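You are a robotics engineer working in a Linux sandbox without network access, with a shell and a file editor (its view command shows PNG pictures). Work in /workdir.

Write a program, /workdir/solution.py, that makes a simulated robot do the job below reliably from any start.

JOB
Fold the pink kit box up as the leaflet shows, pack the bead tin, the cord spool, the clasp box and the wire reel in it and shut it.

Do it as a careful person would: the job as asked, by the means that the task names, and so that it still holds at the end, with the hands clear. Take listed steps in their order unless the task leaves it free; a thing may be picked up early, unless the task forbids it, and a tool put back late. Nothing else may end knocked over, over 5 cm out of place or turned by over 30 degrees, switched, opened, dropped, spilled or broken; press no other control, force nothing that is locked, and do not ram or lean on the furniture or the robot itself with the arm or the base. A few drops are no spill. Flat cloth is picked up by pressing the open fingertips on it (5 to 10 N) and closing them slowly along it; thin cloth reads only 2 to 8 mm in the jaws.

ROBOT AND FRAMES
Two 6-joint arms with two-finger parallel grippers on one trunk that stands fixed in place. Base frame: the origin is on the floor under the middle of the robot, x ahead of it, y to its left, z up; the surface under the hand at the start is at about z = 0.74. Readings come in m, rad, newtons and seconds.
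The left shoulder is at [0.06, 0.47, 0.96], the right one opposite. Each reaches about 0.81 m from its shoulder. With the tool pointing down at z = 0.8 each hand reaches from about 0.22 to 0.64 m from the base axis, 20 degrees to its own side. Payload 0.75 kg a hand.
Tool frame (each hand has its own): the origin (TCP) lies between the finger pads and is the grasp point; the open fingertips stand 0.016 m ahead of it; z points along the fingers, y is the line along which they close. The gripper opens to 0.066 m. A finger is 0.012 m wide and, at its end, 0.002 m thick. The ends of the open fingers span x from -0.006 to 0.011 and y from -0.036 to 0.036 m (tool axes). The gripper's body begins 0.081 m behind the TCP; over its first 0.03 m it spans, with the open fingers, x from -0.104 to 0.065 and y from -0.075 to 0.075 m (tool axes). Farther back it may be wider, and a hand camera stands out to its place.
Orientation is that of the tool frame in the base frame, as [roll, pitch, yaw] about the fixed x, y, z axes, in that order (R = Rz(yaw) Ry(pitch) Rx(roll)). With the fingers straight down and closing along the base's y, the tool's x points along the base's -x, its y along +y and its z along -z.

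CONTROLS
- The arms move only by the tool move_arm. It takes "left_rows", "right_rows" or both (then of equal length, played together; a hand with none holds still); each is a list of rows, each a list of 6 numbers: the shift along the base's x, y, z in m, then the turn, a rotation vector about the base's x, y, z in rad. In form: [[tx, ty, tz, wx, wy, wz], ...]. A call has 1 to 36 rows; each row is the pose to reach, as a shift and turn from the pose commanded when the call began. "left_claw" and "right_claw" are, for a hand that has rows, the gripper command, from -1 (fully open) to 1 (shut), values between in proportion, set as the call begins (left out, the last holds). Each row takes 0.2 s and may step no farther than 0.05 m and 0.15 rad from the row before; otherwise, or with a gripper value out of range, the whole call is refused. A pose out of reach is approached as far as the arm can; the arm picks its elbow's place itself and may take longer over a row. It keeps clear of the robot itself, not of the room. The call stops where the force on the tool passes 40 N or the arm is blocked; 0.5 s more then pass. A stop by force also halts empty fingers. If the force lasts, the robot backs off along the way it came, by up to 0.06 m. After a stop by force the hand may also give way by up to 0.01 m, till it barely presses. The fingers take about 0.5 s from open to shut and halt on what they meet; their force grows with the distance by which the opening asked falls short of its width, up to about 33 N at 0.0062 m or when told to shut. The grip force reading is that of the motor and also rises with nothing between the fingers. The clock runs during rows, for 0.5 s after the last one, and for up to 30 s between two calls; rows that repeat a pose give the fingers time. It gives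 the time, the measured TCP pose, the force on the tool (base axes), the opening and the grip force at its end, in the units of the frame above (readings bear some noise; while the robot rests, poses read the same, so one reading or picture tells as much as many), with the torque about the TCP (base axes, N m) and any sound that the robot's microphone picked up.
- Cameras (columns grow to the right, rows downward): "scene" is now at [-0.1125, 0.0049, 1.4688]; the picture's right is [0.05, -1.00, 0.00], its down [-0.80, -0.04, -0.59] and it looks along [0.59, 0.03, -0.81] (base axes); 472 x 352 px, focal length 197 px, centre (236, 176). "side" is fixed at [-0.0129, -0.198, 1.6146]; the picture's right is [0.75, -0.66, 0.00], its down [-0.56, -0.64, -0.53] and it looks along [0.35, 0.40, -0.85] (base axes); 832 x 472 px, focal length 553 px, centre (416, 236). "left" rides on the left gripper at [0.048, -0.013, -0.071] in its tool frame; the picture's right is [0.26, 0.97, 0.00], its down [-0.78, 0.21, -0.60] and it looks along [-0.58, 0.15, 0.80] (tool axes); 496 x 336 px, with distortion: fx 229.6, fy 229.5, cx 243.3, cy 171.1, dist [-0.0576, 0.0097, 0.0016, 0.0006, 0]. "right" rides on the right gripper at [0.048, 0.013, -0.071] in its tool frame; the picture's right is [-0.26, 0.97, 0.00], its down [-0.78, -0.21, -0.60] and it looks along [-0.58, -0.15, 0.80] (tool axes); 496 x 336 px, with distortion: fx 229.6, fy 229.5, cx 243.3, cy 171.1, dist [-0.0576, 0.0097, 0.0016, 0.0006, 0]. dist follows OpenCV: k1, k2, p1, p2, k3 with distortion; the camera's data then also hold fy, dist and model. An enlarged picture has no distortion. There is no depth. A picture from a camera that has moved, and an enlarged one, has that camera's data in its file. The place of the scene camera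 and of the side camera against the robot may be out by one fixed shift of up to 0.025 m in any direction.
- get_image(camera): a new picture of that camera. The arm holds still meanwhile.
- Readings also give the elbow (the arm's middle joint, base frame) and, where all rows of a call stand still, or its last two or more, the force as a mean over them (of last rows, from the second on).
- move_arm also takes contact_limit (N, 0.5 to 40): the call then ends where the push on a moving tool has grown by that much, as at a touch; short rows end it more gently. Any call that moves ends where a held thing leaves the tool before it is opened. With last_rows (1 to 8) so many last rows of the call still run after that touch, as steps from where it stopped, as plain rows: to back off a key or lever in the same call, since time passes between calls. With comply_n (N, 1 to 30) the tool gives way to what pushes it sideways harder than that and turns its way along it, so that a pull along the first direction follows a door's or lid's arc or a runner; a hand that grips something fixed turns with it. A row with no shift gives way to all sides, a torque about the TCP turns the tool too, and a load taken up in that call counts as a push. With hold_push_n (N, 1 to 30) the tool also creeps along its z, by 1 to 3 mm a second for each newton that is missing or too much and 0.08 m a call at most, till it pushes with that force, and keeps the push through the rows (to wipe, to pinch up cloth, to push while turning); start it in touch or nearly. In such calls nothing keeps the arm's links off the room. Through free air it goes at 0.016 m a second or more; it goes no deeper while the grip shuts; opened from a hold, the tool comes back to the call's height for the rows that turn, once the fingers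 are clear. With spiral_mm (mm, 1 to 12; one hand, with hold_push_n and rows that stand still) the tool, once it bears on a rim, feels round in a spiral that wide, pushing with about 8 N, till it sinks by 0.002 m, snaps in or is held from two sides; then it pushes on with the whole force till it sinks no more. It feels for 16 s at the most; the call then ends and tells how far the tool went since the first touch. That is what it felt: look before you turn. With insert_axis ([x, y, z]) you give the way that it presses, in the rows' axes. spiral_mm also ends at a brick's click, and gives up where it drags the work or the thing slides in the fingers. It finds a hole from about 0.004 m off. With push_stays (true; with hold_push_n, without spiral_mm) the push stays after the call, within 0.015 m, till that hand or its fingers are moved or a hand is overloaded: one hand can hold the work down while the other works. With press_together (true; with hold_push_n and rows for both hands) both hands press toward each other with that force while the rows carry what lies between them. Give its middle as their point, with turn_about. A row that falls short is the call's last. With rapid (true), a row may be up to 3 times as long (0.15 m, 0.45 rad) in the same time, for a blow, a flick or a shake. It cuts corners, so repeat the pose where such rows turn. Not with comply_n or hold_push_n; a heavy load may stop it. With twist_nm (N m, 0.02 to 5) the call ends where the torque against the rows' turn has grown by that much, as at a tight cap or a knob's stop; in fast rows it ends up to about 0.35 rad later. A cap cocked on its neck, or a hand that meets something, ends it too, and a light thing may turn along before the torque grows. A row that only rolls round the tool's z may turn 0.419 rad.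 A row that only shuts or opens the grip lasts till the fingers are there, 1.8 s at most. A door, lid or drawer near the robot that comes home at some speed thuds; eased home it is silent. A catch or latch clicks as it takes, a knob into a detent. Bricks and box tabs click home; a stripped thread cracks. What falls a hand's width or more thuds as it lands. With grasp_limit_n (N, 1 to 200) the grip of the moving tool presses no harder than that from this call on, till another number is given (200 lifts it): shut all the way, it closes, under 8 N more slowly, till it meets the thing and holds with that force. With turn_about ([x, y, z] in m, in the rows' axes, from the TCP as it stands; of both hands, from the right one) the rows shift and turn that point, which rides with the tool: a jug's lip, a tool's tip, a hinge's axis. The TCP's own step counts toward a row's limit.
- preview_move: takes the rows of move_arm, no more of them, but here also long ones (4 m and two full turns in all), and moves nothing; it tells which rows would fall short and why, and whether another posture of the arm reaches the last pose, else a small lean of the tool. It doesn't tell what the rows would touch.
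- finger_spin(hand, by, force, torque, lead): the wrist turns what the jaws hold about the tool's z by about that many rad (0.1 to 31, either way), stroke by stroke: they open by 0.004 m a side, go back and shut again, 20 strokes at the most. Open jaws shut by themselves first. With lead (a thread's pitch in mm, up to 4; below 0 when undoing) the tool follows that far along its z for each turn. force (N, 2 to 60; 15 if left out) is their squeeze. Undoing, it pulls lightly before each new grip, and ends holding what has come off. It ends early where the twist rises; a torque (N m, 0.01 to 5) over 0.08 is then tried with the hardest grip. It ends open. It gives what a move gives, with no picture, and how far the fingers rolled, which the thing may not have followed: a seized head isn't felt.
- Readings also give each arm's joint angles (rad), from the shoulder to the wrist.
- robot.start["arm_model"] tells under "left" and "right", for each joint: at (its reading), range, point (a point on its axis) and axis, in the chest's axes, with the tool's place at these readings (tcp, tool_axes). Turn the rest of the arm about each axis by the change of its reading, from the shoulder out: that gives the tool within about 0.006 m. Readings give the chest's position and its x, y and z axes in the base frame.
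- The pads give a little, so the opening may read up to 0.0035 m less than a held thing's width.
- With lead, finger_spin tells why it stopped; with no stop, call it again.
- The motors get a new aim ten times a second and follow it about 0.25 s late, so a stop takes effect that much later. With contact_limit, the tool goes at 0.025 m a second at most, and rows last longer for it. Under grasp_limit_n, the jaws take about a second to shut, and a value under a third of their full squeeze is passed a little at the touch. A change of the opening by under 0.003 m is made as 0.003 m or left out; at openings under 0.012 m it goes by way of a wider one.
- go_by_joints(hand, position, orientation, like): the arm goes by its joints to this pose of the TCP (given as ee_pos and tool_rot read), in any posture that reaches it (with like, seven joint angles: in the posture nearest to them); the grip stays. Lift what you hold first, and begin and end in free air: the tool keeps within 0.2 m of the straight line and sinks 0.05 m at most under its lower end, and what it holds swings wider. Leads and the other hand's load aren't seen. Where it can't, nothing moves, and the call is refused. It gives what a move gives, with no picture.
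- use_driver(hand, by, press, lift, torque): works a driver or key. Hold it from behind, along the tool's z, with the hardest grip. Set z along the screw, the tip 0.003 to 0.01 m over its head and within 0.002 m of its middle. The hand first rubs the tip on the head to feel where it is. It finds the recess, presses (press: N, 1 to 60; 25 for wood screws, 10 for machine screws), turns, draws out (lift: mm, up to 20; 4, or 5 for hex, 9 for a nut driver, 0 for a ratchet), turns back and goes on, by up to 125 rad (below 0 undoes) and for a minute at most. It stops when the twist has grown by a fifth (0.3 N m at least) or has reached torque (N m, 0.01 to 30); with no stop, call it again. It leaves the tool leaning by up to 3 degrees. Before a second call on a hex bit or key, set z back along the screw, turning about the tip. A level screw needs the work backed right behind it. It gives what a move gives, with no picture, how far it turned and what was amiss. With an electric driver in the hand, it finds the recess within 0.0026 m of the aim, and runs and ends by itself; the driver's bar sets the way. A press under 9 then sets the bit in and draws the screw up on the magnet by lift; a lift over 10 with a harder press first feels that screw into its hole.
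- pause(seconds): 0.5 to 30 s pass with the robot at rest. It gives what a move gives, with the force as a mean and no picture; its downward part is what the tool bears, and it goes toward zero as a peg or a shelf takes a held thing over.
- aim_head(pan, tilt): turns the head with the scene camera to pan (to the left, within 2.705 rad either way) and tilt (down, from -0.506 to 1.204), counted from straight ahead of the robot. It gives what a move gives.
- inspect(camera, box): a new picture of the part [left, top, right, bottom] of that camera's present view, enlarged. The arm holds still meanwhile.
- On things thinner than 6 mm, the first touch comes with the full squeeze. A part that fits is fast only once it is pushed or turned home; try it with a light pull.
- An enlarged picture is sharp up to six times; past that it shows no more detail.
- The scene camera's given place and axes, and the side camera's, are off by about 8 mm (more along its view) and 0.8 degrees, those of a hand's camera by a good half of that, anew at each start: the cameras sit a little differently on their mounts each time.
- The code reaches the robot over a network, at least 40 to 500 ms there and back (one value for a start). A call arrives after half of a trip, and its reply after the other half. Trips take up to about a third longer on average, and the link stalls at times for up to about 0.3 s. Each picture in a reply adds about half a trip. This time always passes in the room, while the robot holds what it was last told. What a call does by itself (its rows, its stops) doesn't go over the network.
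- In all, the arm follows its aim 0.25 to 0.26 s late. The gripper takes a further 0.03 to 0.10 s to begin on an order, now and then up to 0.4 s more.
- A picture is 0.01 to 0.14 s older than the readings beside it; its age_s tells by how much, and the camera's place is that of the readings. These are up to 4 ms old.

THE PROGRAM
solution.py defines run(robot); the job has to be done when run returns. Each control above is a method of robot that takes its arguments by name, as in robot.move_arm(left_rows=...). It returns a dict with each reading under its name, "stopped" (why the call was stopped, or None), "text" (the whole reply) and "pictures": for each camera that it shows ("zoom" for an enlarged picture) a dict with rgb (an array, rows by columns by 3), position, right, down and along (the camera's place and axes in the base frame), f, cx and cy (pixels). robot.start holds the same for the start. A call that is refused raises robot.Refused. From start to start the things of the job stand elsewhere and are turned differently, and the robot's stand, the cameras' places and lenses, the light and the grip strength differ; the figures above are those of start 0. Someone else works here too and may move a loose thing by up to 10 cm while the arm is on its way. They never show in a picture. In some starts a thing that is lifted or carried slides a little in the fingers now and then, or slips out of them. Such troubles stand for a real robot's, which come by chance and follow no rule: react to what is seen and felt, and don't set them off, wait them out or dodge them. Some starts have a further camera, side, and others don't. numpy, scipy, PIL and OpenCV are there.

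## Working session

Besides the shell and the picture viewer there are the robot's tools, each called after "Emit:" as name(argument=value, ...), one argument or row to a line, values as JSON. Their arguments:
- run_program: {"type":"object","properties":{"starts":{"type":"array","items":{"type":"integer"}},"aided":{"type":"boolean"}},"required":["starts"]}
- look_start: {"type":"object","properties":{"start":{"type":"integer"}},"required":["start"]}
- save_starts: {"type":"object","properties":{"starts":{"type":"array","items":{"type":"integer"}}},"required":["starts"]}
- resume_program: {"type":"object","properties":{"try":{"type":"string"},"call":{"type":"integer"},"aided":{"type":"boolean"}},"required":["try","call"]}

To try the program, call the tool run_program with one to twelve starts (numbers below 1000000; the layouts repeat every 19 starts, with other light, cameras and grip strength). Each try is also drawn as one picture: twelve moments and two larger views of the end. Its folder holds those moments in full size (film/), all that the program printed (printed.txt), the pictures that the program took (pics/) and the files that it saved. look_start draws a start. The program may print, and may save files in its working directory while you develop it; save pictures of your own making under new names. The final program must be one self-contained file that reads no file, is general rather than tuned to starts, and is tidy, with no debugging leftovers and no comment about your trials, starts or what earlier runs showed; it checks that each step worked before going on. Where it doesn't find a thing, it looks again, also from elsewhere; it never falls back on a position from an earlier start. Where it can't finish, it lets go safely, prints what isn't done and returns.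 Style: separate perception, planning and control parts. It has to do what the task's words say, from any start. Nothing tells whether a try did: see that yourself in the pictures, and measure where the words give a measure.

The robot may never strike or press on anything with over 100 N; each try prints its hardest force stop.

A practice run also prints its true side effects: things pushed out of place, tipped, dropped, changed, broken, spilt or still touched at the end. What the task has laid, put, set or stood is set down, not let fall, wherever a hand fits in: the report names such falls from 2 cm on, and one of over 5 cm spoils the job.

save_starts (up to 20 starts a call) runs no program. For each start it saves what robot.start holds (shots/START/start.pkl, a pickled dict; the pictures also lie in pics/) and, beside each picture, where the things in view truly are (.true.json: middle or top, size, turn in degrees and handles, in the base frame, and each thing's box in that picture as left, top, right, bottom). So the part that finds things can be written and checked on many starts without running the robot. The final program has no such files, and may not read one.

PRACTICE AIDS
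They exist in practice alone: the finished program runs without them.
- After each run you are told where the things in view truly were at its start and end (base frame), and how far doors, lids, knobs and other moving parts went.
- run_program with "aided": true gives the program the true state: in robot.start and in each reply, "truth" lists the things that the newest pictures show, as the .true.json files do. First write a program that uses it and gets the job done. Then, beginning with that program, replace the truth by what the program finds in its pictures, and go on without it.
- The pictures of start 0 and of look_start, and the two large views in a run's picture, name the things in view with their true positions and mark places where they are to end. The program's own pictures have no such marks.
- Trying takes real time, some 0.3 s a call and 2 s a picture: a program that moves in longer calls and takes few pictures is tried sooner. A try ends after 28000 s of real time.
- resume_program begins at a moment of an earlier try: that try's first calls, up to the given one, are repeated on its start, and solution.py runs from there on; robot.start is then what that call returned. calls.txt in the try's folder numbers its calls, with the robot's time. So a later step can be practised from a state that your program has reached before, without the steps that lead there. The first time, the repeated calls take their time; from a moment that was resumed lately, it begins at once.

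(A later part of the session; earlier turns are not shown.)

```bash
cd /workdir && cat dev/src/40_see.py dev/src/50_plan.py
```

```text
# ======================================================================== perception: cameras and the flat blank


class View:
    """A picture with its camera's lens and pose."""

    def __init__(self, picture):
        self.rgb = np.asarray(picture["rgb"])
        self.focal = np.array([picture["f"], picture.get("fy", picture["f"])], float)
        self.centre = np.array([picture["cx"], picture["cy"]], float)
        self.distortion = np.array(picture["dist"], float) if picture.get("dist") is not None else None
        u, _, v = np.linalg.svd(np.column_stack([picture["right"], picture["down"], picture["along"]]))
        self.axes, self.position = u @ v, np.array(picture["position"], float)

    def rays(self, pixels):
        """Directions in the camera's own axes."""
        flat = (np.asarray(pixels, float).reshape(-1, 2) - self.centre) / self.focal
        if self.distortion is not None and len(flat):
            flat = cv2.undistortPoints(flat[:, None], np.eye(3), self.distortion)[:, 0]
        return np.column_stack([flat, np.ones(len(flat))])

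    def project(self, points):
        seen = (np.asarray(points) - self.position) @ self.axes
        flat = seen[..., :2] / np.maximum(seen[..., 2:], 1e-3)
        if self.distortion is not None:
            k1, k2, p1, p2 = self.distortion[:4]
            r2 = np.minimum((flat ** 2).sum(-1, keepdims=True), 4)
            flat = flat * (1 + k1 * r2 + k2 * r2 ** 2 + 2 * (flat @ [p2, p1])[..., None]) + r2 * [p2, p1]
        return flat * self.focal + self.centre

    def from_above(self, centre, half, pitch, height):
        """The picture laid on a level plane, rows along x and columns along y, with the grid's points."""
        steps = np.arange(-half, half + pitch / 2, pitch)
        x, y = np.meshgrid(centre[0] + steps, centre[1] + steps, indexing="ij")
        grid = np.dstack([x, y, np.full_like(x, height)])
        pixels = (self.project(grid) - 0.5).astype(np.float32)
        return cv2.remap(self.rgb, pixels[..., 0], pixels[..., 1], cv2.INTER_LINEAR), grid


def channels(rgb, blur=0.8):
    return cv2.GaussianBlur(rgb.astype(np.float32), (0, 0), blur).transpose(2, 0, 1)


def is_card(r, g, b):
    return (r > 1.02 * g) & (r > 95) & (b > 0.86 * g)


def is_table(r, g, b):
    return (g > r) & (g > b) & (g > 35)


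def find_blank(view):
    """Rough place of the flat blank, from its shape as seen from above, or None."""
    pitch = 5 * MM
    top, grid = view.from_above((0.4, 0.0), 0.8, pitch, FLOOR)
    r, g, b = channels(top)
    pink = (r > 1.06 * g) & (r > 110) & (b > 0.93 * g) & (b < r)
    evidence = pink.astype(np.float32) - 2 * is_table(r, g, b).astype(np.float32)
    reach = 64
    best = (0.0, None)
    for yaw in np.arange(-180, 180, 3) * DEG:
        shape = np.zeros((2 * reach + 1,) * 2, np.uint8)
        corners = OUTLINE @ turn(EZ * yaw)[:2, :2].T / pitch + reach
        cv2.fillPoly(shape, [np.round(corners[:, ::-1]).astype(np.int32)], 1)
        rim = cv2.dilate(shape, np.ones((7, 7), np.uint8)) - shape
        score = cv2.filter2D(evidence, -1, (shape - 0.5 * rim).astype(np.float32),
                             borderType=cv2.BORDER_CONSTANT) / shape.sum()
        peak = np.unravel_index(score.argmax(), score.shape)
        if score[peak] > best[0]:
            best = (score[peak], Box(*grid[peak][:2], yaw))
    return best[1] if best[0] > 0.5 else None


def card_rim(view):
    """Rays through the line between card and table, and rays one pixel outside it."""
    r, g, b = channels(view.rgb)
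    card = cv2.morphologyEx(is_card(r, g, b).astype(np.uint8), cv2.MORPH_OPEN, np.ones((3, 3)))
    rim = card - cv2.erode(card, cv2.getStructuringElement(cv2.MORPH_CROSS, (3, 3)))
    rows, columns = np.array(np.nonzero(rim[6:-6, 6:-6])) + 6
    soft = cv2.GaussianBlur(card.astype(np.float32), (0, 0), 1.8)
    normals = -np.column_stack([cv2.Sobel(soft, -1, 1, 0)[rows, columns], cv2.Sobel(soft, -1, 0, 1)[rows, columns]])
    normals /= np.linalg.norm(normals, axis=1, keepdims=True) + 1e-9
    steps = np.arange(-3, 6.01, 0.25)
    across = np.array([rows[:, None] + normals[:, 1:] * steps, columns[:, None] + normals[:, :1] * steps])
    red = map_coordinates(r, across, order=3, mode="nearest")
    beyond = [map_coordinates(c, across[..., -1], order=1, mode="nearest") for c in (r, g, b)]
    keep = is_table(*beyond) & (red[:, 0] - red[:, -1] > 30)
    fall = np.maximum(red[:, :24] - red[:, 2:26], 0) ** 4 + 1e-9
    pixels = np.column_stack([columns, rows]) + 0.5 + normals * (fall @ steps[1:25] / fall.sum(1))[:, None]
    return view.rays(pixels[keep]), view.rays((pixels + normals)[keep])


def outline_samples():
    points, normals = [], []
    for a, b in zip(OUTLINE, np.roll(OUTLINE, -1, 0)):
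        count = max(1, int(np.linalg.norm(b - a) / (0.5 * MM)))
        points.append(a + np.outer((np.arange(count) + 0.5) / count, b - a))
        normals.append(np.tile(unit([a[1] - b[1], b[0] - a[0]]), (count, 1)))
    return cKDTree(np.vstack(points)), np.vstack(normals)


OUTLINE_POINTS, OUTLINE_NORMALS = outline_samples()
Sighting = namedtuple("Sighting", "axes position weight good")


def outline_misfit(axes, position, rays, outer_rays):
    """Pixels by which rays miss the blank's outline, for a camera pose in the blank's frame."""
    hits = []
    for bundle in (rays @ axes.T, outer_rays @ axes.T):
        hits.append(position[:2] + bundle[:, :2] * (CARD / 2 - position[2]) / np.minimum(bundle[:, 2:], -0.05))
    distance, nearest = OUTLINE_POINTS.query(hits[0])
    normals, pixel = OUTLINE_NORMALS[nearest], hits[1] - hits[0]
    off = ((hits[0] - OUTLINE_POINTS.data[nearest]) * normals).sum(1)
    off = np.where(distance > np.abs(off) + 0.4 * MM, np.sign(off) * distance, off)
    return off / np.maximum(np.abs((pixel * normals).sum(1)), 0.5 * np.linalg.norm(pixel, axis=1) + 1e-9)


def sight_blank(rim, axes, position, box, scales=(20, 6, 2, 0.6)):
    """A camera's pose in the flat blank's frame, refined from a guess of it in the room."""
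    axes, position = box.axes.T @ axes, (position - box.origin) @ box.axes
    if len(rim[0]) < 150:
        return Sighting(axes, position, np.zeros((6, 6)), False)
    spread = np.array([0.05] * 3 + [0.02] * 3)
    change = np.zeros(7)
    for scale in scales:
        def misfit(x):
            return np.r_[outline_misfit(turn(x[:3]) @ axes, position + x[3:6], *rim) - x[6],
                         x[:6] / spread * scale, np.full(9, x[6] * scale / 2)]
        fit = least_squares(misfit, change, loss="cauchy", f_scale=scale, x_scale=np.r_[spread, 2], max_nfev=25)
        change = fit.x
    off = fit.fun[:len(rim[0])]
    near = np.abs(off) < 1
    covariance = np.linalg.inv(fit.jac.T @ fit.jac + 1e-6 * np.eye(7))[:6, :6] + np.diag([1e-6] * 3 + [4e-8] * 3)
    good = near.mean() > 0.6 and np.sqrt(np.mean(off[near] ** 2)) < 0.45 and abs(change[6]) < 1.5
    return Sighting(turn(change[:3]) @ axes, position + change[3:6],
                    np.linalg.cholesky(np.linalg.inv(covariance)).T, good)


def sighting_misfit(sighting, axes, position, box):
    return sighting.weight @ np.r_[turn_vector(box.axes.T @ axes @ sighting.axes.T),
                                   (position - box.origin) @ box.axes - sighting.position]


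def place_blank(rim, camera, box):
    """Place of the flat blank, refined from a guess, for a camera whose pose is known; None if it does not fit."""
    def misfit(x):
        guess = Box(*x[:3])
        return np.r_[outline_misfit(guess.axes.T @ camera.axes, (camera.position - guess.origin) @ guess.axes, *rim)
                     - x[3], np.full(9, x[3])]
    if len(rim[0]) < 150:
        return None
    x = np.array([box.x, box.y, box.yaw, 0])
    for scale in (20, 6, 2, 0.6):
        x = least_squares(misfit, x, loss="cauchy", f_scale=scale, x_scale=[0.01, 0.01, 0.05, 1], max_nfev=25).x
    return Box(*x[:3]) if (np.abs(misfit(x)) < 1.5).mean() > 0.6 else None


Shot = namedtuple("Shot", "view rim box")


def calibrate_arm(model, mount, shots):
    """Fits an arm's errors to its hand camera's shots of the flat blank; tells how many of them agree."""
    joints = []
    for shot in shots:
        tool = shot.view.axes @ mount[0].T
        joints.append(model.read_joints(shot.view.position - tool @ mount[1], tool))
    for scales in ((20, 6, 2, 0.6), (5, 2, 0.6), (2, 0.6)):
        seen = [(q, sight_blank(shot.rim, *model.camera_pose(q, mount), shot.box, scales), shot.box)
                for q, shot in zip(joints, shots)]
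        seen = [entry for entry in seen if entry[1].good]

        def misfit(x):
            model.error = x * ERROR_SPREAD
            return np.concatenate([sighting_misfit(sighting, *model.camera_pose(q, mount), box)
                                   for q, sighting, box in seen] + [x])
        fit = least_squares(misfit, model.error / ERROR_SPREAD, loss="soft_l1", f_scale=2, max_nfev=40)
        model.error = fit.x * ERROR_SPREAD
    return int((np.linalg.norm(fit.fun[:6 * len(seen)].reshape(-1, 6), axis=1) < 6).sum())


# ======================================================================== planning

Way = namedtuple("Way", "tip rotation force", defaults=(np.zeros(3),))
OPEN, SHUT = 66 * MM, 0.0
CREASE_TORQUE = 1.22  # N m for each metre of crease


def lean(box, tilt=0, toward=0, spin=180):
    """Tool axes from degrees in the box's frame: the azimuth of the tool's x, then the fingers' tilt and its way."""
    hinge = np.array([np.sin(toward * DEG), -np.cos(toward * DEG), 0])
    return box.axes @ turn(hinge * tilt * DEG) @ turn(EZ * (spin + 180) * DEG) @ DOWN


def shifted(way, shift):
    return Way(way.tip + shift, way.rotation)


def swung(way, centre, vector):
    """A pose turned about a point."""
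    rotation = turn(vector)
    return way._replace(tip=centre + rotation @ (way.tip - centre), rotation=rotation @ way.rotation)


def reaching(model, tip, least=0):
    """The most upright pose at a point that the arm reaches with ease, or None."""
    heading = np.arctan2(*(tip - model.shoulder)[1::-1])
    for tilt in range(least, 41, 5):
        rotation = turn(EZ * heading) @ turn(-EY * tilt * DEG) @ turn(-EZ * heading) @ DOWN
        q = model.solve(tip, rotation)
        if comfortable(q) and q[2] > 0.8:
            return Way(tip, rotation)
    return None


def easier(model, way):
    """Of a pose and its twin with the fingers swapped, the one that rolls the wrist less."""
    return min((way, way._replace(rotation=way.rotation @ turn(EZ * np.pi))),
               key=lambda twin: abs(model.solve(*twin[:2])[5]))


def board_push(model, board, goal):
    """Start and end of a push with open fingers on an edge, or astride a corner, of the goods board."""
    shift = np.append(goal - board.xy, 0)
    heading = np.arctan2(shift[1], shift[0])
    eighth = round((heading - board.yaw) / (45 * DEG))
    facing = board.yaw + eighth * 45 * DEG
    forward, course = turn(EZ * facing)[:, 0], turn(EZ * np.clip(heading, facing - 0.2, facing + 0.2))[:, 0]
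    behind = (BOARD_HALF * np.sqrt(2) - OPEN / 2 if eighth % 2 else BOARD_HALF) + 6.5 * MM
    tip = np.append(board.xy, TABLE + 5 * MM) - behind * forward
    slope = 0.22 if np.linalg.norm((tip - model.shoulder)[:2]) > 0.54 else 0
    touch = easier(model, Way(tip, tool_frame(-EZ - slope * forward, forward)))
    return shifted(touch, -0.012 * forward), shifted(touch, (shift @ course) * course)


class Stroke:
    """The arc on which a hand of fixed orientation pushes a panel round its crease.

    The fingertip circles the crease as the point spot (millimetres on the flat blank) would.
    """

    def __init__(self, box, panel, spot, rotation, gap=SHUT):
        self.box, self.name, self.panel = box, panel, PANELS[panel]
        self.spot, self.rotation, self.gap = np.append(spot, 0) * MM, rotation, gap
        lower = -np.sign(rotation[2, 1])
        self.points = finger_points(gap, [lower] if gap else [1, -1])
        self.blade = rotation @ [0, lower * gap / 2, 0]
        self.along = np.cross(EZ, self.panel.outward)
        self.radius = (self.spot - self.panel.pivot) @ self.panel.outward
        self.push = CREASE_TORQUE * np.ptp(self.panel.corners @ self.along) / self.radius

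    def way(self, angle, push=0.0):
        box = self.box.folded({self.name: angle})
        return Way(box.on(self.name, self.spot) - self.blade, self.rotation, push * box.placement(self.name)[0][:, 2])

    def arc(self, start, end, push=0.0):
        count = int(abs(end - start) * self.radius / (6 * MM)) + 1
        return [self.way(angle, push) for angle in np.linspace(start, end, count + 1)[1:]]

    def pushed(self, way):
        """The angle to which the fingers push the panel in a pose."""
        rotation, shift = self.box.placement(self.panel.parent)
        local = (way.tip + self.points @ way.rotation.T - shift) @ rotation - self.panel.pivot
        out, up = local @ self.panel.outward, local[:, 2]
        radius = np.hypot(out, up)
        flat = self.panel.pivot + np.outer(local @ self.along, self.along) + np.outer(radius, self.panel.outward)
        touching = within(self.panel.corners, flat)
        touching[0] = True
        angles = wrap(np.arctan2(up, out) - np.pi / 2) + np.pi / 2 + CARD / 2 / radius
        return angles[touching].max()

    def angle_for(self, wanted):
        """How far round its arc the fingertip has to go to push the panel to an angle."""
        angle = wanted
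        for _ in range(12):
            angle += 0.6 * (wanted - self.pushed(self.way(angle)))
        return angle


def roll_way(box, wall, roll, gap):
    """Pose in which the right hand's far finger, closing along the box, pushes the inner wall round its top."""
    folded = box.folded({"front wall": wall, "wall top": roll / 2, "inner wall": roll / 2})
    rotation = lean(box, 25 * max(0, 1 - roll / (90 * DEG)), 0, 270)
    if roll:
        touch = folded.on("inner wall", MM * np.array([-154, -30, -1.4]))
    else:
        touch = folded.on("inner wall", MM * np.array([-174, -30, -1.4])) - 20 * MM * EZ
    push = min(5, 2 + roll / (5 * DEG)) * folded.placement("inner wall")[0][:, 2]
    return Way(touch - rotation @ [0, -gap / 2 - 1.8 * MM, 0], rotation, push)


def line(model, start, end, step=0.03, turn_step=0.11):
    """Way points on a straight line; the tool turns as it would if the joints went straight there."""
    a, b = model.solve(*start[:2]), model.solve(*end[:2])
    swing = turn_vector(end.rotation @ start.rotation.T)
    count = max(1, int(np.ceil(np.linalg.norm(end.tip - start.tip) / step - 1e-6)))
    while True:
        shares = np.arange(count + 1) / count
        if np.linalg.norm(swing) < 0.6:
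            rotations = [turn(swing * s) @ start.rotation for s in shares]
        else:
            rotations = [model.tip_pose(a + (b - a) * s)[1] for s in shares]
        if all(np.linalg.norm(turn_vector(r @ before.T)) <= turn_step for before, r in zip(rotations, rotations[1:])):
            return [Way(start.tip + (end.tip - start.tip) * s, r, start.force + (end.force - start.force) * s)
                    for s, r in zip(shares[1:], rotations[1:])]
        count += 1 + count // 6


def comfortable(q):
    """Whether joint angles keep clear of their stops, a straight elbow and a straight wrist."""
    return 0.55 < q[2] < 2.9 and q[1] < 1.19 and abs(q[3]) < 2.6 and 0.3 < q[4] < 2.12 and abs(q[5]) < 2.9


def survey_poses(model, box, count):
    """Varied hand poses from which the hand's camera sees much of the flat blank's outline."""
    random = np.random.default_rng(0)
    rim = box.on("floor", np.pad(OUTLINE_POINTS.data[::40], ((0, 0), (0, 1))))
    poses = []
    for _ in range(20000):
        tip = box.at(random.uniform(-120, 140), random.uniform(-140, 140), random.uniform(70, 150))
        heading = np.arctan2(*(tip - model.shoulder)[1::-1])
        rotation = (turn(EZ * heading) @ turn([random.uniform(-0.6, 0.6), random.uniform(-0.8, 0.3), 0])
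                    @ turn(EZ * random.uniform(-2.4, 2.4)) @ DOWN)
        q = model.solve(tip, rotation)
        if not comfortable(q) or abs(q[3]) > 1.4 or q[4] < 0.5 or (tip - 0.13 * rotation[:, 2])[0] < 0.3:
            continue
        rays = (rim - tip) @ rotation - [0.045, 0, -0.087]
        ahead, aside = np.arctan2(-rays[:, 0], rays[:, 2]), np.arctan2(rays[:, 1], np.hypot(rays[:, 0], rays[:, 2]))
        in_view = (ahead > 0.1) & (ahead < 1.2) & (np.abs(aside) < np.where(ahead < 0.45, 0.7, 0.3))
        if in_view.mean() > 0.3:
            poses.append((q, Way(tip, rotation)))
            if len(poses) == 12 * count:
                break
    chosen = poses[:1]
    while len(chosen) < min(count, len(poses)):
        chosen.append(max(poses, key=lambda pose: min(
            np.linalg.norm((pose[0] - q) * [4, 2, 1.5, 1, 1, 0.6]) for q, _ in chosen)))
    return [way for _, way in sorted(chosen, key=lambda pose: pose[0][5] + pose[0][3])]
```

```bash
cd /workdir && cat dev/src/60_control.py dev/src/70_job.py
```

```text
# ======================================================================== control


class Arm:
    """One arm's state, and the commands that make its soft joints follow a path of the fingertips."""

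    def __init__(self, side, start):
        chest = np.array(start["chest position"]) + start["arm_model"][side]["point"][1]
        self.side, self.model = side, ArmModel(side, chest)
        self.heading = np.zeros(6)
        self.take(start)
        self.commanded, self.target = (self.read[0], DOWN), self.pose

    def take(self, reply):
        self.read = (np.array(reply[self.side + "_ee_pos"]),
                     Rotation.from_euler("xyz", reply[self.side + "_tool_rot"]).as_matrix())
        self.q = self.model.read_joints(*self.read)
        self.gap = reply[self.side + "_finger_gap"]
        self.force = np.array(reply[self.side + "_ft_force"])

    @property
    def pose(self):
        return Way(*self.model.tip_pose(self.q))

    def drive(self, way):
        """A way point's joint angles, and how far beyond them to aim for its force."""
        q = self.model.solve(way.tip, way.rotation)
        return q, self.model.tip_jacobian(q).T @ way.force / STIFFNESS

    def aims(self, path):
        """Poses to command for a path, with sag, friction and the wanted push allowed for."""
        poses, before = [], sum(self.drive(self.target))
        for way in path:
            q, push = self.drive(way)
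            self.heading = np.clip(self.heading + (q + push - before) / 0.002, -1, 1)
            load = self.model.load(q)
            poses.append(self.model.read_pose(q - SAG * load + push
                                              + self.heading * (PLAY + PLAY_PER_LOAD * np.abs(load))))
            before = q + push
        self.target = path[-1]
        return poses


def short_steps(starts, aims):
    """The hands' lists of poses, made equally long and filled in so that no row steps too far."""
    rows = {side: [starts[side]] for side in aims}
    for k in range(max(map(len, aims.values()))):
        steps = {}
        for side, poses in aims.items():
            (position, rotation), (new_position, new_rotation) = rows[side][-1], poses[min(k, len(poses) - 1)]
            steps[side] = position, rotation, new_position - position, turn_vector(new_rotation @ rotation.T)
        count = 1 + int(max(max(np.linalg.norm(step[2]) / 0.048, np.linalg.norm(step[3]) / 0.145)
                            for step in steps.values()))
        for side, (position, rotation, shift, swing) in steps.items():
            rows[side] += [(position + shift * share, turn(swing * share) @ rotation)
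                           for share in np.arange(1, count + 1) / count]
    return {side: poses[1:] for side, poses in rows.items()}


class Body:
    """The robot's arms, head and cameras."""

    def __init__(self, robot):
        self.robot = robot
        self.arms = {side: Arm(side, robot.start) for side in SIDES}
        self.mounts = {side: [] for side in SIDES}
        self.heard = ""
        self.scene = None

    def take(self, reply):
        for arm in self.arms.values():
            arm.take(reply)
        self.heard += reply["text"].lower()

    def unwind(self, side, position, rotation):
        """Goes by the joints to a read pose, after which the commanded pose is known exactly."""
        self.take(self.robot.go_by_joints(hand=side, position=[float(v) for v in position],
                                          orientation=Rotation.from_matrix(rotation).as_euler("xyz").tolist()))
        arm = self.arms[side]
        arm.commanded, arm.target = (np.array(position, float), rotation), arm.pose

    def follow(self, paths, gaps=None, **options):
        """Plays paths of one way point a row, together; gaps gives openings of the fingers."""
        aims = short_steps({side: arm.commanded for side, arm in self.arms.items()},
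                           {side: self.arms[side].aims(path) for side, path in paths.items()})
        for first in range(0, max(map(len, aims.values())), 36):
            call = dict(options)
            for side, poses in aims.items():
                position, rotation = self.arms[side].commanded
                part = poses[first:first + 36]
                call[side + "_rows"] = [np.r_[p - position, turn_vector(r @ rotation.T)].tolist() for p, r in part]
                if gaps and gaps.get(side) is not None:
                    call[side + "_claw"] = float(np.clip(1 - 2 * gaps[side] / OPEN, -1, 1))
            reply = self.robot.move_arm(**call)
            self.take(reply)
            cut_short = reply["stopped"] or "out of reach" in reply["text"]
            for side, poses in aims.items():
                arm = self.arms[side]
                arm.commanded = arm.read if cut_short else poses[first:first + 36][-1]
                arm.target = arm.pose if cut_short else arm.target
            if cut_short:
                raise Failed(f"a move was cut short: {reply['stopped'] or 'out of reach'}")

    def route(self, side, ways, step):
        """Straight lines from an arm's last target through way points."""
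        arm = self.arms[side]
        return [point for start, end in zip([arm.target, *ways], ways) for point in line(arm.model, start, end, step)]

    def go(self, side, *ways, step=0.035, gap=None, **options):
        self.follow({side: self.route(side, ways, step)}, {side: gap}, **options)

    def go_both(self, ways, step=0.035, gaps=None):
        self.follow({side: self.route(side, points, step) for side, points in ways.items()}, gaps)

    def line_up(self, side, way):
        """Brings a free hand exactly to a pose by repeating one approach; gives the pose aimed at for that."""
        arm, aim = self.arms[side], way
        outward = unit((way.tip - arm.model.shoulder) * [1, 1, 0])
        for attempt in range(3):
            if attempt:
                aim = shifted(aim, way.tip - arm.pose.tip)
            self.go(side, shifted(aim, MM * (9 * EZ - 4 * outward + 3 * np.cross(EZ, outward))))
            self.go(side, aim, step=0.003)
            if np.linalg.norm(arm.pose.tip - way.tip) < 0.7 * MM:
                break
        return aim

    def grip(self, side, gap, force=200):
        """Moves the fingers with the arm at rest; gives the opening that they come to."""
        arm = self.arms[side]
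        self.follow({side: [arm.target] * (2 if gap else 5)}, {side: gap}, grasp_limit_n=force)
        return arm.gap

    def wait(self, seconds):
        self.take(self.robot.pause(seconds=seconds))

    def aim_head(self, pan, tilt):
        self.take(self.robot.aim_head(pan=pan, tilt=tilt))
        self.scene = View(self.robot.get_image(camera="scene")["pictures"]["scene"])

    def look(self, points=None):
        """A scene picture, enlarged so that it just holds the points if any are given."""
        if points is None:
            view = View(self.robot.get_image(camera="scene")["pictures"]["scene"])
        else:
            pixels = self.scene.project(points)
            corners = np.clip([np.floor(pixels.min(0)), np.ceil(pixels.max(0))], 0, self.scene.rgb.shape[1::-1])
            view = View(self.robot.inspect(camera="scene", box=corners.astype(int).ravel().tolist())["pictures"]["zoom"])
        view.axes, view.position = self.scene.axes, self.scene.position
        return view

    def hand_view(self, side):
        view = View(self.robot.get_image(camera=side)["pictures"][side])
        position, rotation = self.arms[side].read
        self.mounts[side].append((rotation.T @ view.axes, (view.position - position) @ rotation))
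        return view

    def mount(self, side):
        """The hand camera's given axes and place in the tool frame."""
        axes, places = zip(*self.mounts[side])
        return Rotation.from_matrix(np.array(axes)).mean().as_matrix(), np.median(places, axis=0)


# ======================================================================== the job: making room

PARK = {side: Way(np.array([0.32, 0.30 * sign, 0.92]), DOWN) for side, sign in SIDES.items()}
AWAY = {side: Way(np.array([0.26, 0.42 * sign, 1.0]), DOWN) for side, sign in SIDES.items()}
BOARD_ASIDE = np.array([0.33, -0.385])


class Bench:
    """What is known of the things on the table, and the moves that all steps share."""

    def __init__(self, robot):
        self.body = Body(robot)
        self.arms = self.body.arms
        self.box = self.board = self.board_home = None
        self.shots = {side: [] for side in SIDES}

    def ahead(self, distance):
        """The point on the table straight ahead of the robot, as the cameras have it."""
        return np.array([distance, 0]) + np.mean([arm.model.error[3:5] for arm in self.arms.values()], axis=0)

    def park(self, *sides):
        self.body.go_both({side: [self.raised(side), PARK[side]] for side in sides or SIDES})

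    def raised(self, side, height=0.075):
        target = self.arms[side].target
        return shifted(target, max(0, TABLE + height - target.tip[2]) * EZ)

    def hover(self, side, way, gap, height=0.075):
        """Goes over the things on the table to above a pose."""
        above = shifted(way, max(0.015, TABLE + height - way.tip[2]) * EZ)
        self.body.go(side, self.raised(side, height))
        self.body.go(side, above, gap=gap, grasp_limit_n=200)

    def press(self, ways, force):
        """Brings hovering fingertips down on things and leans on them."""
        self.body.go_both({side: [shifted(way, 10 * MM * EZ)] for side, way in ways.items()}, step=0.02)
        self.body.go_both({side: [way] for side, way in ways.items()}, step=0.004)
        for shares in ((0.4, 0.7, 1), (1,)):
            for side in ways:
                arm = self.arms[side]
                arm.target = arm.pose._replace(force=arm.target.force)
            self.body.follow({side: [self.arms[side].target._replace(force=-force * share * EZ) for share in shares]
                              for side in ways})

    def unpress(self, *sides):
        paths = {}
        for side in sides:
            arm = self.arms[side]
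            paths[side] = ([arm.pose._replace(force=arm.target.force[2] * EZ / 2), arm.pose]
                           + line(arm.model, arm.pose, shifted(arm.pose, 0.025 * EZ), 0.009))
        self.body.follow(paths)

    def drag(self, starts, ends, force):
        """Slides a flat thing over the table under the fingertips."""
        for side, way in starts.items():
            self.hover(side, way, SHUT)
        self.press(starts, force)
        count = int(max(np.linalg.norm(ends[side].tip - starts[side].tip) for side in starts) / 0.008) + 1
        paths = {}
        for side, start in starts.items():
            shift, swing = ends[side].tip - start.tip, turn_vector(ends[side].rotation @ start.rotation.T)
            push = force * (0.4 * shift / max(np.linalg.norm(shift), 0.02) - EZ)
            touch = self.arms[side].pose.tip
            paths[side] = [Way(touch + shift * share, turn(swing * share) @ start.rotation, push)
                           for share in np.arange(count + 1) / count]
        self.body.follow(paths)
        self.unpress(*starts)

    def blank_rim(self, box):
        flat = np.pad(OUTLINE, ((0, 0), (0, 1)))
        views = [self.body.look(box.on("floor", flat[half] * 1.15)) for half in (flat[:, 0] < 0.13, flat[:, 0] > 0.06)]
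        return [np.vstack(rays) for rays in zip(*map(card_rim, views))]

    def see_blank(self):
        rough = find_blank(self.body.look())
        box = rough and place_blank(self.blank_rim(rough), self.body.scene, rough)
        if not box:
            raise Failed("the flat box was not found")
        self.box = box


def get_bearings(bench):
    """Finds the flat box and, by its known shape, the true pose of the scene camera."""
    body = bench.body
    for side in SIDES:
        body.unwind(side, AWAY[side].tip, DOWN)
    for pan, tilt in ((0.0, 0.95), (0.15, 1.05), (-0.15, 0.85)):
        body.aim_head(pan, tilt)
        box = find_blank(body.scene)
        sighting = box and sight_blank(bench.blank_rim(box), body.scene.axes, body.scene.position, box)
        if sighting and sighting.good:
            body.scene.axes, body.scene.position = box.axes @ sighting.axes, box.origin + box.axes @ sighting.position
            bench.box = box
            return
    raise Failed("the flat box was not found")


def calibrate(bench, count):
    """Measures each arm's errors with its own camera over the flat box."""
    body = bench.body
    for side, arm in bench.arms.items():
        for _ in range(3):
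            box, shots = bench.box, []
            for way in survey_poses(arm.model, box, count):
                body.go(side, way, way)
                view = body.hand_view(side)
                shots.append(Shot(view, card_rim(view), box))
            body.go(side, AWAY[side])
            bench.see_blank()
            if box.distance(bench.box) < 2 * MM:
                bench.shots[side] += shots
                if calibrate_arm(arm.model, body.mount(side), bench.shots[side]) >= 0.6 * len(bench.shots[side]):
                    break
        else:
            raise Failed(f"the {side} arm could not be calibrated")


def slide_board(bench, goal, tolerance):
    """Pushes the goods board by its edge with the right hand's open fingers."""
    body = bench.body
    for _ in range(6):
        bench.see_board()
        if np.linalg.norm(goal - bench.board.xy) < tolerance:
            return
        start, end = board_push(bench.arms["right"].model, bench.board, goal)
        bench.hover("right", start, OPEN)
        body.go("right", shifted(start, 0.012 * EZ))
        body.go("right", start, step=0.004)
        body.go("right", end, shifted(end, 0.008 * unit(start.tip - end.tip)), step=0.009)
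        body.go("right", bench.raised("right"), AWAY["right"])
    raise Failed("the goods board did not slide")


def centre_blank(bench):
    """Slides the flat box to where both hands reach all of its tray."""
    goal = Box(*bench.ahead(0.385), 0.0)
    for _ in range(8):
        box = bench.box
        if box.distance(goal) < 0.02:
            return
        starts, ends = ({side: reaching(bench.arms[side].model, place.at(30, 110 * sign, 3), least=10)
                         for side, sign in SIDES.items()} for place in (box, goal))
        if not all(starts.values()):
            side = "left" if starts["left"] else "right"
            starts, ends = ({side: reaching(bench.arms[side].model, place.at(0, 0, 3))} for place in (box, goal))
        bench.drag(starts, ends, 11)
        bench.body.go_both({side: [bench.raised(side), AWAY[side]] for side in SIDES})
        bench.see_blank()
    raise Failed("the flat box did not slide")
```

```bash
cd /workdir && cat dev/src/75_fold.py dev/x0.py dev/devkit.py dev/build.py
```

```text
# ======================================================================== the job: folding

BLADE_GAP, BLADE_TILT = 56 * MM, 50


def lift_by_ear(bench, side):
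    """Pinches a front ear of the flat box by its edges and raises it; gives the pose in which to let go."""
    body, arm = bench.body, bench.arms[side]
    way = Way(bench.box.at(-127.5, 109.7 * SIDES[side], 0), lean(bench.box))
    bench.hover(side, way, 42 * MM)
    aim = body.line_up(side, shifted(way, 0.006 * EZ))
    body.go(side, shifted(aim, -0.007 * EZ), step=0.002)
    if not 28 * MM < body.grip(side, SHUT, 10) < 39 * MM:
        raise Failed("the ear was missed")
    body.go(side, shifted(way, 0.034 * EZ), step=0.005)
    return shifted(way, 0.010 * EZ)


def lift_by_side(bench, side, x, rise):
    """Takes a standing side wall by its faces and raises the box's front; gives the pose in which to let go."""
    body, box, sign = bench.body, bench.box, SIDES[side]
    way = Way(box.on(side + " side", MM * np.array([x, 110 * sign, 0])),
              lean(box, 90 - box.angles[side + " side"] / DEG, -90 * sign))
    above = shifted(way, -0.035 * way.rotation[:, 2])
    bench.hover(side, above, 24 * MM)
    body.go(side, above, way, step=0.012)
    body.grip(side, SHUT, 20)

    def lifted(share):
        rolled = swung(way, box.at(x, 86.5 * sign, 0), -sign * 3 * DEG * box.axes[:, 0])
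        return swung(rolled, box.at(290, 0, 0), share * rise / ((290 - x) * MM) * box.axes[:, 1])
    body.go(side, lifted(0.2), lifted(1), step=0.005)
    return lifted(0.25)


def slide_under(bench, side, stroke, inward, release):
    """Slides a fingertip under the panel that the other hand holds up, which then lets go."""
    body, helper = bench.body, OTHER[side]
    under = shifted(stroke.way(0), 5 * MM * EZ)
    before = shifted(under, -0.03 * inward)
    bench.hover(side, before, stroke.gap)
    body.go(side, shifted(before, 0.012 * EZ))
    body.go(side, before, under, step=0.006)
    body.go(helper, release, step=0.006)
    body.grip(helper, max(bench.arms[helper].gap + 7 * MM, 20 * MM))
    body.go(helper, shifted(release, -0.04 * release.rotation[:, 2]), step=0.012)


def hold_down(bench, side, x, y, tilt=30, force=20):
    way = Way(bench.box.at(x, y, 3), lean(bench.box, tilt, -90 * SIDES[side]))
    bench.hover(side, way, SHUT)
    bench.press({side: way}, force)


def crease(bench, side, stroke, path, angle, most):
    """Pushes a panel along a path and on to an angle with up to most newtons, lets the crease set and backs off."""
    body, arm = bench.body, bench.arms[side]
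    end, push = stroke.angle_for(angle), stroke.push
    body.follow({side: path})
    for _ in range(7):
        lack = angle - stroke.pushed(arm.pose)
        if lack < 2 * DEG or push >= most:
            break
        q, aim = arm.drive(stroke.way(end, 1))
        give = stroke.way(end, 1).force @ arm.model.tip_jacobian(q) @ aim
        push = min(push + min(lack * stroke.radius / give, 6), most)
        body.follow({side: [stroke.way(end, push)]})
    body.wait(5)
    bench.note(f"{stroke.name} {push:.0f} N", stroke.pushed(arm.pose))
    body.follow({side: [arm.target._replace(force=arm.target.force * share) for share in (0.6, 0.3)]
                 + stroke.arc(end, stroke.angle_for(0.45 * angle) - 5 * DEG)})


def fold_side(bench, side):
    helper, sign, panel = OTHER[side], SIDES[side], side + " side"

    def stroke(y):
        return Stroke(bench.box, panel, (-5, y * sign), lean(bench.box, BLADE_TILT, -90 * sign), BLADE_GAP)
    if bench.box.angles[helper + " side"] < 30 * DEG:
        release = lift_by_ear(bench, helper)
    else:
        release = lift_by_side(bench, helper, -52, 44 * MM)
    bench.note("lifted", 0)
    slide_under(bench, side, stroke(120), -sign * bench.box.axes[:, 1], release)
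    hold_down(bench, helper, 0, -5 * sign)
    bench.see_box()
    inner, outer = stroke(120), stroke(125.5)
    path = inner.arc(10 * DEG, 60 * DEG, inner.push) + outer.arc(60 * DEG, outer.angle_for(147 * DEG), outer.push)
    crease(bench, side, outer, path, 147 * DEG, 26)
    bench.body.go(side, bench.raised(side, 0.09))
    bench.unpress(helper)
    bench.park()
    bench.see_box()


def fold_ear(bench, side, end):
    """end is -1 for the front ear and 1 for the back one."""
    sign, panel = SIDES[side], f"{side} {'back' if end > 0 else 'front'} ear"
    box = bench.box.folded({side + " side": bench.box.angles[side + " side"] - 11 * DEG})
    rotation = lean(box, 20, -125 * sign) if end > 0 else lean(box, 25, -45 * sign)
    stroke = Stroke(box, panel, (111 * end, 110 * sign), rotation)
    start = stroke.angle_for(box.angles[panel]) - 3 * DEG
    bench.hover(side, stroke.way(start), SHUT)
    bench.body.go(side, stroke.way(start), step=0.012)
    crease(bench, side, stroke, stroke.arc(start, stroke.angle_for(138 * DEG), stroke.push), 138 * DEG, 6)
    bench.body.go(side, bench.raised(side))
    bench.see_box()


def fold_ears(bench, side):
    helper = OTHER[side]
    hold_down(bench, helper, 0, 22 * SIDES[helper], force=18)
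    for end in (1, -1):
        fold_ear(bench, side, end)
    bench.unpress(helper)
    bench.park()


def raise_front(bench):
    """Folds the front wall up, with the inner wall still in line with it."""
    body = bench.body

    def stroke(angle):
        toward = max(92, 115 - angle / DEG)
        return Stroke(bench.box, "front wall", (-156, -66), lean(bench.box, BLADE_TILT, toward, toward + 90), BLADE_GAP)
    release = lift_by_side(bench, "left", -42, 28 * MM)
    bench.note("lifted", 0)
    slide_under(bench, "right", stroke(0), bench.box.axes[:, 1], release)
    hold_down(bench, "left", 15, 18, force=24)
    bench.see_box()
    body.follow({"right": [stroke(angle).way(angle, 2) for angle in np.arange(8, 89, 4) * DEG]})
    body.wait(4)
    bench.note("wall", 0)
    body.follow({"right": [stroke(angle).way(angle) for angle in np.arange(84, 36, -6) * DEG]})
    body.go("right", shifted(bench.arms["right"].target, -0.07 * bench.box.axes[:, 1]), PARK["right"])
    bench.see_box()


def roll_front(bench):
    """Rolls the inner wall over the ears and pinches it to the front wall till its tabs click."""
    body, box, arm = bench.body, bench.box, bench.arms["right"]
    upright, gap = 91 * DEG, 36 * MM
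    path = [roll_way(box, wall, 0, SHUT) for wall in np.linspace(box.angles["front wall"], upright, 10)]
    before = shifted(path[0], -0.008 * box.axes[:, 0])
    bench.hover("right", before, SHUT, 0.115)
    body.go("right", before, step=0.012)
    body.follow({"right": path + [roll_way(box, upright, roll, SHUT) for roll in np.arange(5, 31, 5) * DEG]})
    bench.note("roll", 30 * DEG)
    body.follow({"right": [roll_way(box, upright, 30 * DEG, gap)] * 3}, {"right": gap})
    for a in (60, 90, 115, 135):
        body.follow({"right": [roll_way(box, upright, roll, gap) for roll in np.linspace(a - 20, a, 4) * DEG]})
        bench.note("roll", a * DEG)
    bench.unpress("left")
    bench.park("left")
    bench.note("free", 0)
    body.grip("right", SHUT, 30)
    bench.note("pinch", 0)
    body.grip("right", 30 * MM)
    bench.park("right")
    bench.see_box()


def snap(bench,tag,side=False,c=(0,0),h=(140,150)):
    body,box=bench.body,bench.box
    v=body.look([box.at(c[0]+x*h[0],c[1]+y*h[1],z) for x in(-1,1) for y in(-1,1) for z in(0,50)])
    log(tag,body.robot.state(),*[(s[0],box.local(a.pose.tip),a.force@box.axes,round(a.gap/MM,1)) for s,a in body.arms.items() if a.pose.tip[2]<0.9])
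    if side:
        sv=View(SIDEPIC(body));p=sv.project(np.array([box.at(c[0]+x*h[0],c[1]+y*h[1],z) for x in(-1,1) for y in(-1,1) for z in(0,50)]))
        body.robot.inspect(camera='side',box=np.clip([p.min(0),p.max(0)],0,sv.rgb.shape[1::-1]).astype(int).ravel().tolist())
    return v
_SP=[]
def SIDEPIC(body):
    if not _SP: _SP.append(body.robot.get_image(camera='side')['pictures']['side'])
    return _SP[0]
def micro(body,side,p,r=0.02):
    m=body.mount(side);s=(np.asarray(p)-m[1])@m[0];u=s[:2]/s[2]*229.6+[243.3,171.1];h=r/s[2]*229.6
    body.robot.inspect(camera=side,box=np.clip([u-[h*1.47,h],u+[h*1.47,h]],0,[496,336]).astype(int).ravel().tolist())
# ---- clearance logger
from scipy.spatial import ConvexHull
def _piece(secs):
    v=np.array([[x,y,-b] for b,x0,x1,y0,y1 in secs for x in(x0,x1) for y in(y0,y1)],float)*MM
    pts=np.vstack([a+(c-a)*np.linspace(0,1,7)[:,None] for a,c in itertools.combinations(v,2)])
    return ConvexHull(v).equations,np.unique(pts.round(4),axis=0)
_HP={}
def hand_pieces(gap,side):
    k=(round(gap/MM),side)
    if k not in _HP:
        g=k[0]/2;c=-13*SIDES[side];P={}
        for s in(1,-1): P['finger%d'%s]=_piece([(0,-5.5,5.5,s*g,s*(g+1.8)),(54,-25,17,s*(g+5.7),s*(g+26.5)),(93,-28,20,s*(g+5),s*(g+26.5))])
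        P['rail']=_piece([(93,-25,19,-75,75),(120,-25,19,-75,75)]);P['body']=_piece([(120,-32,28,-45,45),(240,-32,28,-35,35)])
        P['d405']=_piece([(105,-116,-53,-25,25),(170,-116,-30,-25,25)]);P['cube']=_piece([(80,37,62,c-13,c+13),(100,37,62,c-13,c+13)])
        _HP[k]=P
    return _HP[k]
def clearances(ways,gaps):
    out=[];W={s:{n:ways[s].tip+p[1]@ways[s].rotation.T for n,p in hand_pieces(gaps[s],s).items()} for s in SIDES}
    for s in SIDES:
        for n,p in W[s].items():
            out.append((np.maximum(p[:,0]-0.17,p[:,2]-0.83).min(),s+' '+n+' deck'))
            if not n.startswith('finger'): out.append((p[:,2].min()-TABLE,s+' '+n+' table'))
        if np.linalg.norm(ways['left'].tip-ways['right'].tip)<0.3:
            o=OTHER[s]
            for m,p in W[o].items():
                l=(p-ways[s].tip)@ways[s].rotation
                for n,(eq,_) in hand_pieces(gaps[s],s).items(): out.append(((l@eq[:,:3].T+eq[:,3]).max(1).min(),f'{s} {n} {o} {m}'))
    return min(out)
_follow=Body.follow
VERBOSE=False
def follow(self,paths,gaps=None,**o):
    g={s:(gaps or {}).get(s) if (gaps or {}).get(s) is not None else a.gap for s,a in self.arms.items()}
    n=max(map(len,paths.values()));worst=(1,'')
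    for k in sorted(set(list(range(0,n,3))+[n-1])):
        w={s:paths[s][min(k,len(paths[s])-1)] if s in paths else a.pose for s,a in self.arms.items()}
        worst=min(worst,clearances(w,g))
    if worst[0]<0.008: log('   !! clearance',round(worst[0]/MM),worst[1],'call',self.robot.n+1)
    for s,p in paths.items():
        bad=[q for q in(self.arms[s].model.solve(*w[:2]) for w in p) if not comfortable(q)]
        if bad: log('   !! uneasy',s,np.round(bad[len(bad)//2],2).tolist(),len(bad),'of',len(p),'call',self.robot.n+1)
    _follow(self,paths,gaps,**o)
    if VERBOSE: log('     .',self.robot.n,*[f"{s[0]} e{(self.arms[s].pose.tip-self.arms[s].target.tip)/MM} f{self.arms[s].force}" for s in paths])
Body.follow=follow
_see_blank=Bench.see_blank
def see_blank(self):
    _see_blank(self);log('blank',round(self.box.x/MM,1),round(self.box.y/MM,1),round(self.box.yaw/DEG,1),self.body.robot.state())
Bench.see_blank=see_blank
_cal=calibrate_arm
def calibrate_arm(model,mount,shots):
    t=time.process_time();n=_cal(model,mount,shots);log('cal',model.side,n,len(shots),model.error/ERROR_SPREAD,round(time.process_time()-t));return n
def true_pose(T):
    """true box origin and yaw, from the creases' pivots"""
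    A=[PANELS[k].pivot[:2] for k in T if k in PANELS and PANELS[k].parent=='floor'];B=[T[k]['pivot'][:2] for k in T if k in PANELS and PANELS[k].parent=='floor']
    A,B=np.array(A),np.array(B);a,b=A-A.mean(0),B-B.mean(0);yaw=np.arctan2((a[:,0]*b[:,1]-a[:,1]*b[:,0]).sum(),(a*b).sum())
    return Box(*(B.mean(0)-turn(EZ*yaw)[:2,:2]@A.mean(0)),yaw)
def mine(bench,p):
    t,m=bench.gauge;return m.at(*t.local(np.array(p,float)))
def see_board(self):
    self.body.look();t=self.body.robot.truth['goods board'];self.board=Place(mine(self,t['centre'])[:2],t['yaw']*DEG);log('board',t['centre'],t['yaw'])
if not hasattr(Bench,'see_board'): Bench.see_board=see_board
def save(name,bench):
    s=bench.shots;bench.shots={};checkpoint(name,bench,bench.body.robot);bench.shots=s
def see_box(self):
    box=self.box
    self.body.look([box.on(n,c*1.12) for n,p in PANELS.items() for c in p.corners if 'lid' not in n or self.whole]);T=self.body.robot.truth
    t=true_pose(T);g,m=self.gauge
    self.box=Box(*mine(self,t.origin)[:2],t.yaw-g.yaw+m.yaw,box.angles|{k:v['now']*DEG for k,v in T.items() if 'now' in v})
    log('box',self.body.robot.state())
    record(self)
def record(self):
    r=self.body.robot
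    pickle.dump(dict(truth=r.truth,axes=self.body.scene.axes,position=self.body.scene.position,box=_plain(self.box),hands={s:(tuple(a.pose[:2]),a.gap) for s,a in self.arms.items()}),open(f'seen_{r.n:03d}.pkl','wb'))
Bench.whole=False
if not hasattr(Bench,'see_box'): Bench.see_box=see_box
def note(self,name,a): snap(self,f'{name} {a/DEG:.0f}',c=(60,0) if self.whole else (0,0),h=(200,130) if self.whole else (140,150))
Bench.note=note
import pickle,base64,zlib,traceback,time
np.set_printoptions(precision=1,suppress=True,linewidth=170)
_F=open('out.txt','w')
def log(*a): print(*a,file=_F,flush=True)
class Spy:
    def __init__(s,r,n=0): s.r=r;s.n=n;s.start=r.start;s.Refused=r.Refused;s.truth={};s.t=0
    def __getattr__(s,k):
        f=getattr(s.r,k)
        def g(**kw):
            s.n+=1;r=f(**kw);s.t=r.get('t',s.t)
            if k in('inspect','get_image'): s.truth={t['name'].replace('pink kit box ',''):t for t in r.get('truth',[])}
            else:
                for l in r['text'].split('\n'):
                    if not l.startswith(('t:','left_','right_','chest','head','left joints','right joints','stops so far')): log('   >>',s.n,l)
            return r
        return g
    def state(s):
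        b=s.truth.get('pink kit box',{})
        return f"[{s.n} t{s.t:.0f}] "+' '.join(f"{''.join(w[0] for w in k.split())}={v['now']:.0f}" for k,v in sorted(s.truth.items()) if 'now' in v and abs(v['now'])>0.9)+f" {b.get('centre')} {b.get('yaw',-90)+90} tilt {b.get('tilt')}"
def _plain(o):
    if type(o).__module__ in('builtins','numpy') or isinstance(o,np.generic):
        if isinstance(o,dict): return {k:_plain(v) for k,v in o.items()}
        if type(o) in(list,tuple): return type(o)(_plain(v) for v in o)
        return o
    if isinstance(o,Spy): return {'__spy__':o.n}
    if isinstance(o,tuple): return {'__nt__':type(o).__name__,'v':[_plain(v) for v in o]}
    return {'__cls__':type(o).__name__,'id':id(o),'d':_plain(o.__dict__)}
def _build(o,spy,memo):
    if isinstance(o,dict):
        if '__spy__' in o: spy.n=o['__spy__'];return spy
        if '__nt__' in o: return globals()[o['__nt__']](*[_build(v,spy,memo) for v in o['v']])
        if '__cls__' in o:
            if o['id'] not in memo:
                x=memo[o['id']]=object.__new__(globals()[o['__cls__']]);x.__dict__.update(_build(o['d'],spy,memo))
            return memo[o['id']]
        return {k:_build(v,spy,memo) for k,v in o.items()}
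    if type(o) in(list,tuple): return type(o)(_build(v,spy,memo) for v in o)
    return o
def checkpoint(name,obj,spy):
    pickle.dump(_plain(obj),open(f'ck_{name}.pkl','wb'));log('CHECKPOINT',name,'call',spy.n)
def restore(spy): return _build(pickle.loads(zlib.decompress(base64.b64decode(STATE))),spy,{})
def run(robot):
    try: main(Spy(robot))
    except Exception: log(traceback.format_exc());print('EXC')
import sys,glob,base64,zlib
src=''.join(open(f).read() for f in sorted(glob.glob('/workdir/dev/src/*.py')))
if len(sys.argv)>1:
    src+='\n'+open('/workdir/dev/devkit.py').read()
    for a in sys.argv[1:]:
        if a.endswith('.pkl'): src+='\nSTATE=%r\n'%base64.b64encode(zlib.compress(open(a,'rb').read())).decode()
        else: src+='\n'+open(a).read()
open('/workdir/solution.py','w').write(src.rstrip()+'\n')
compile(src,'solution.py','exec')
```

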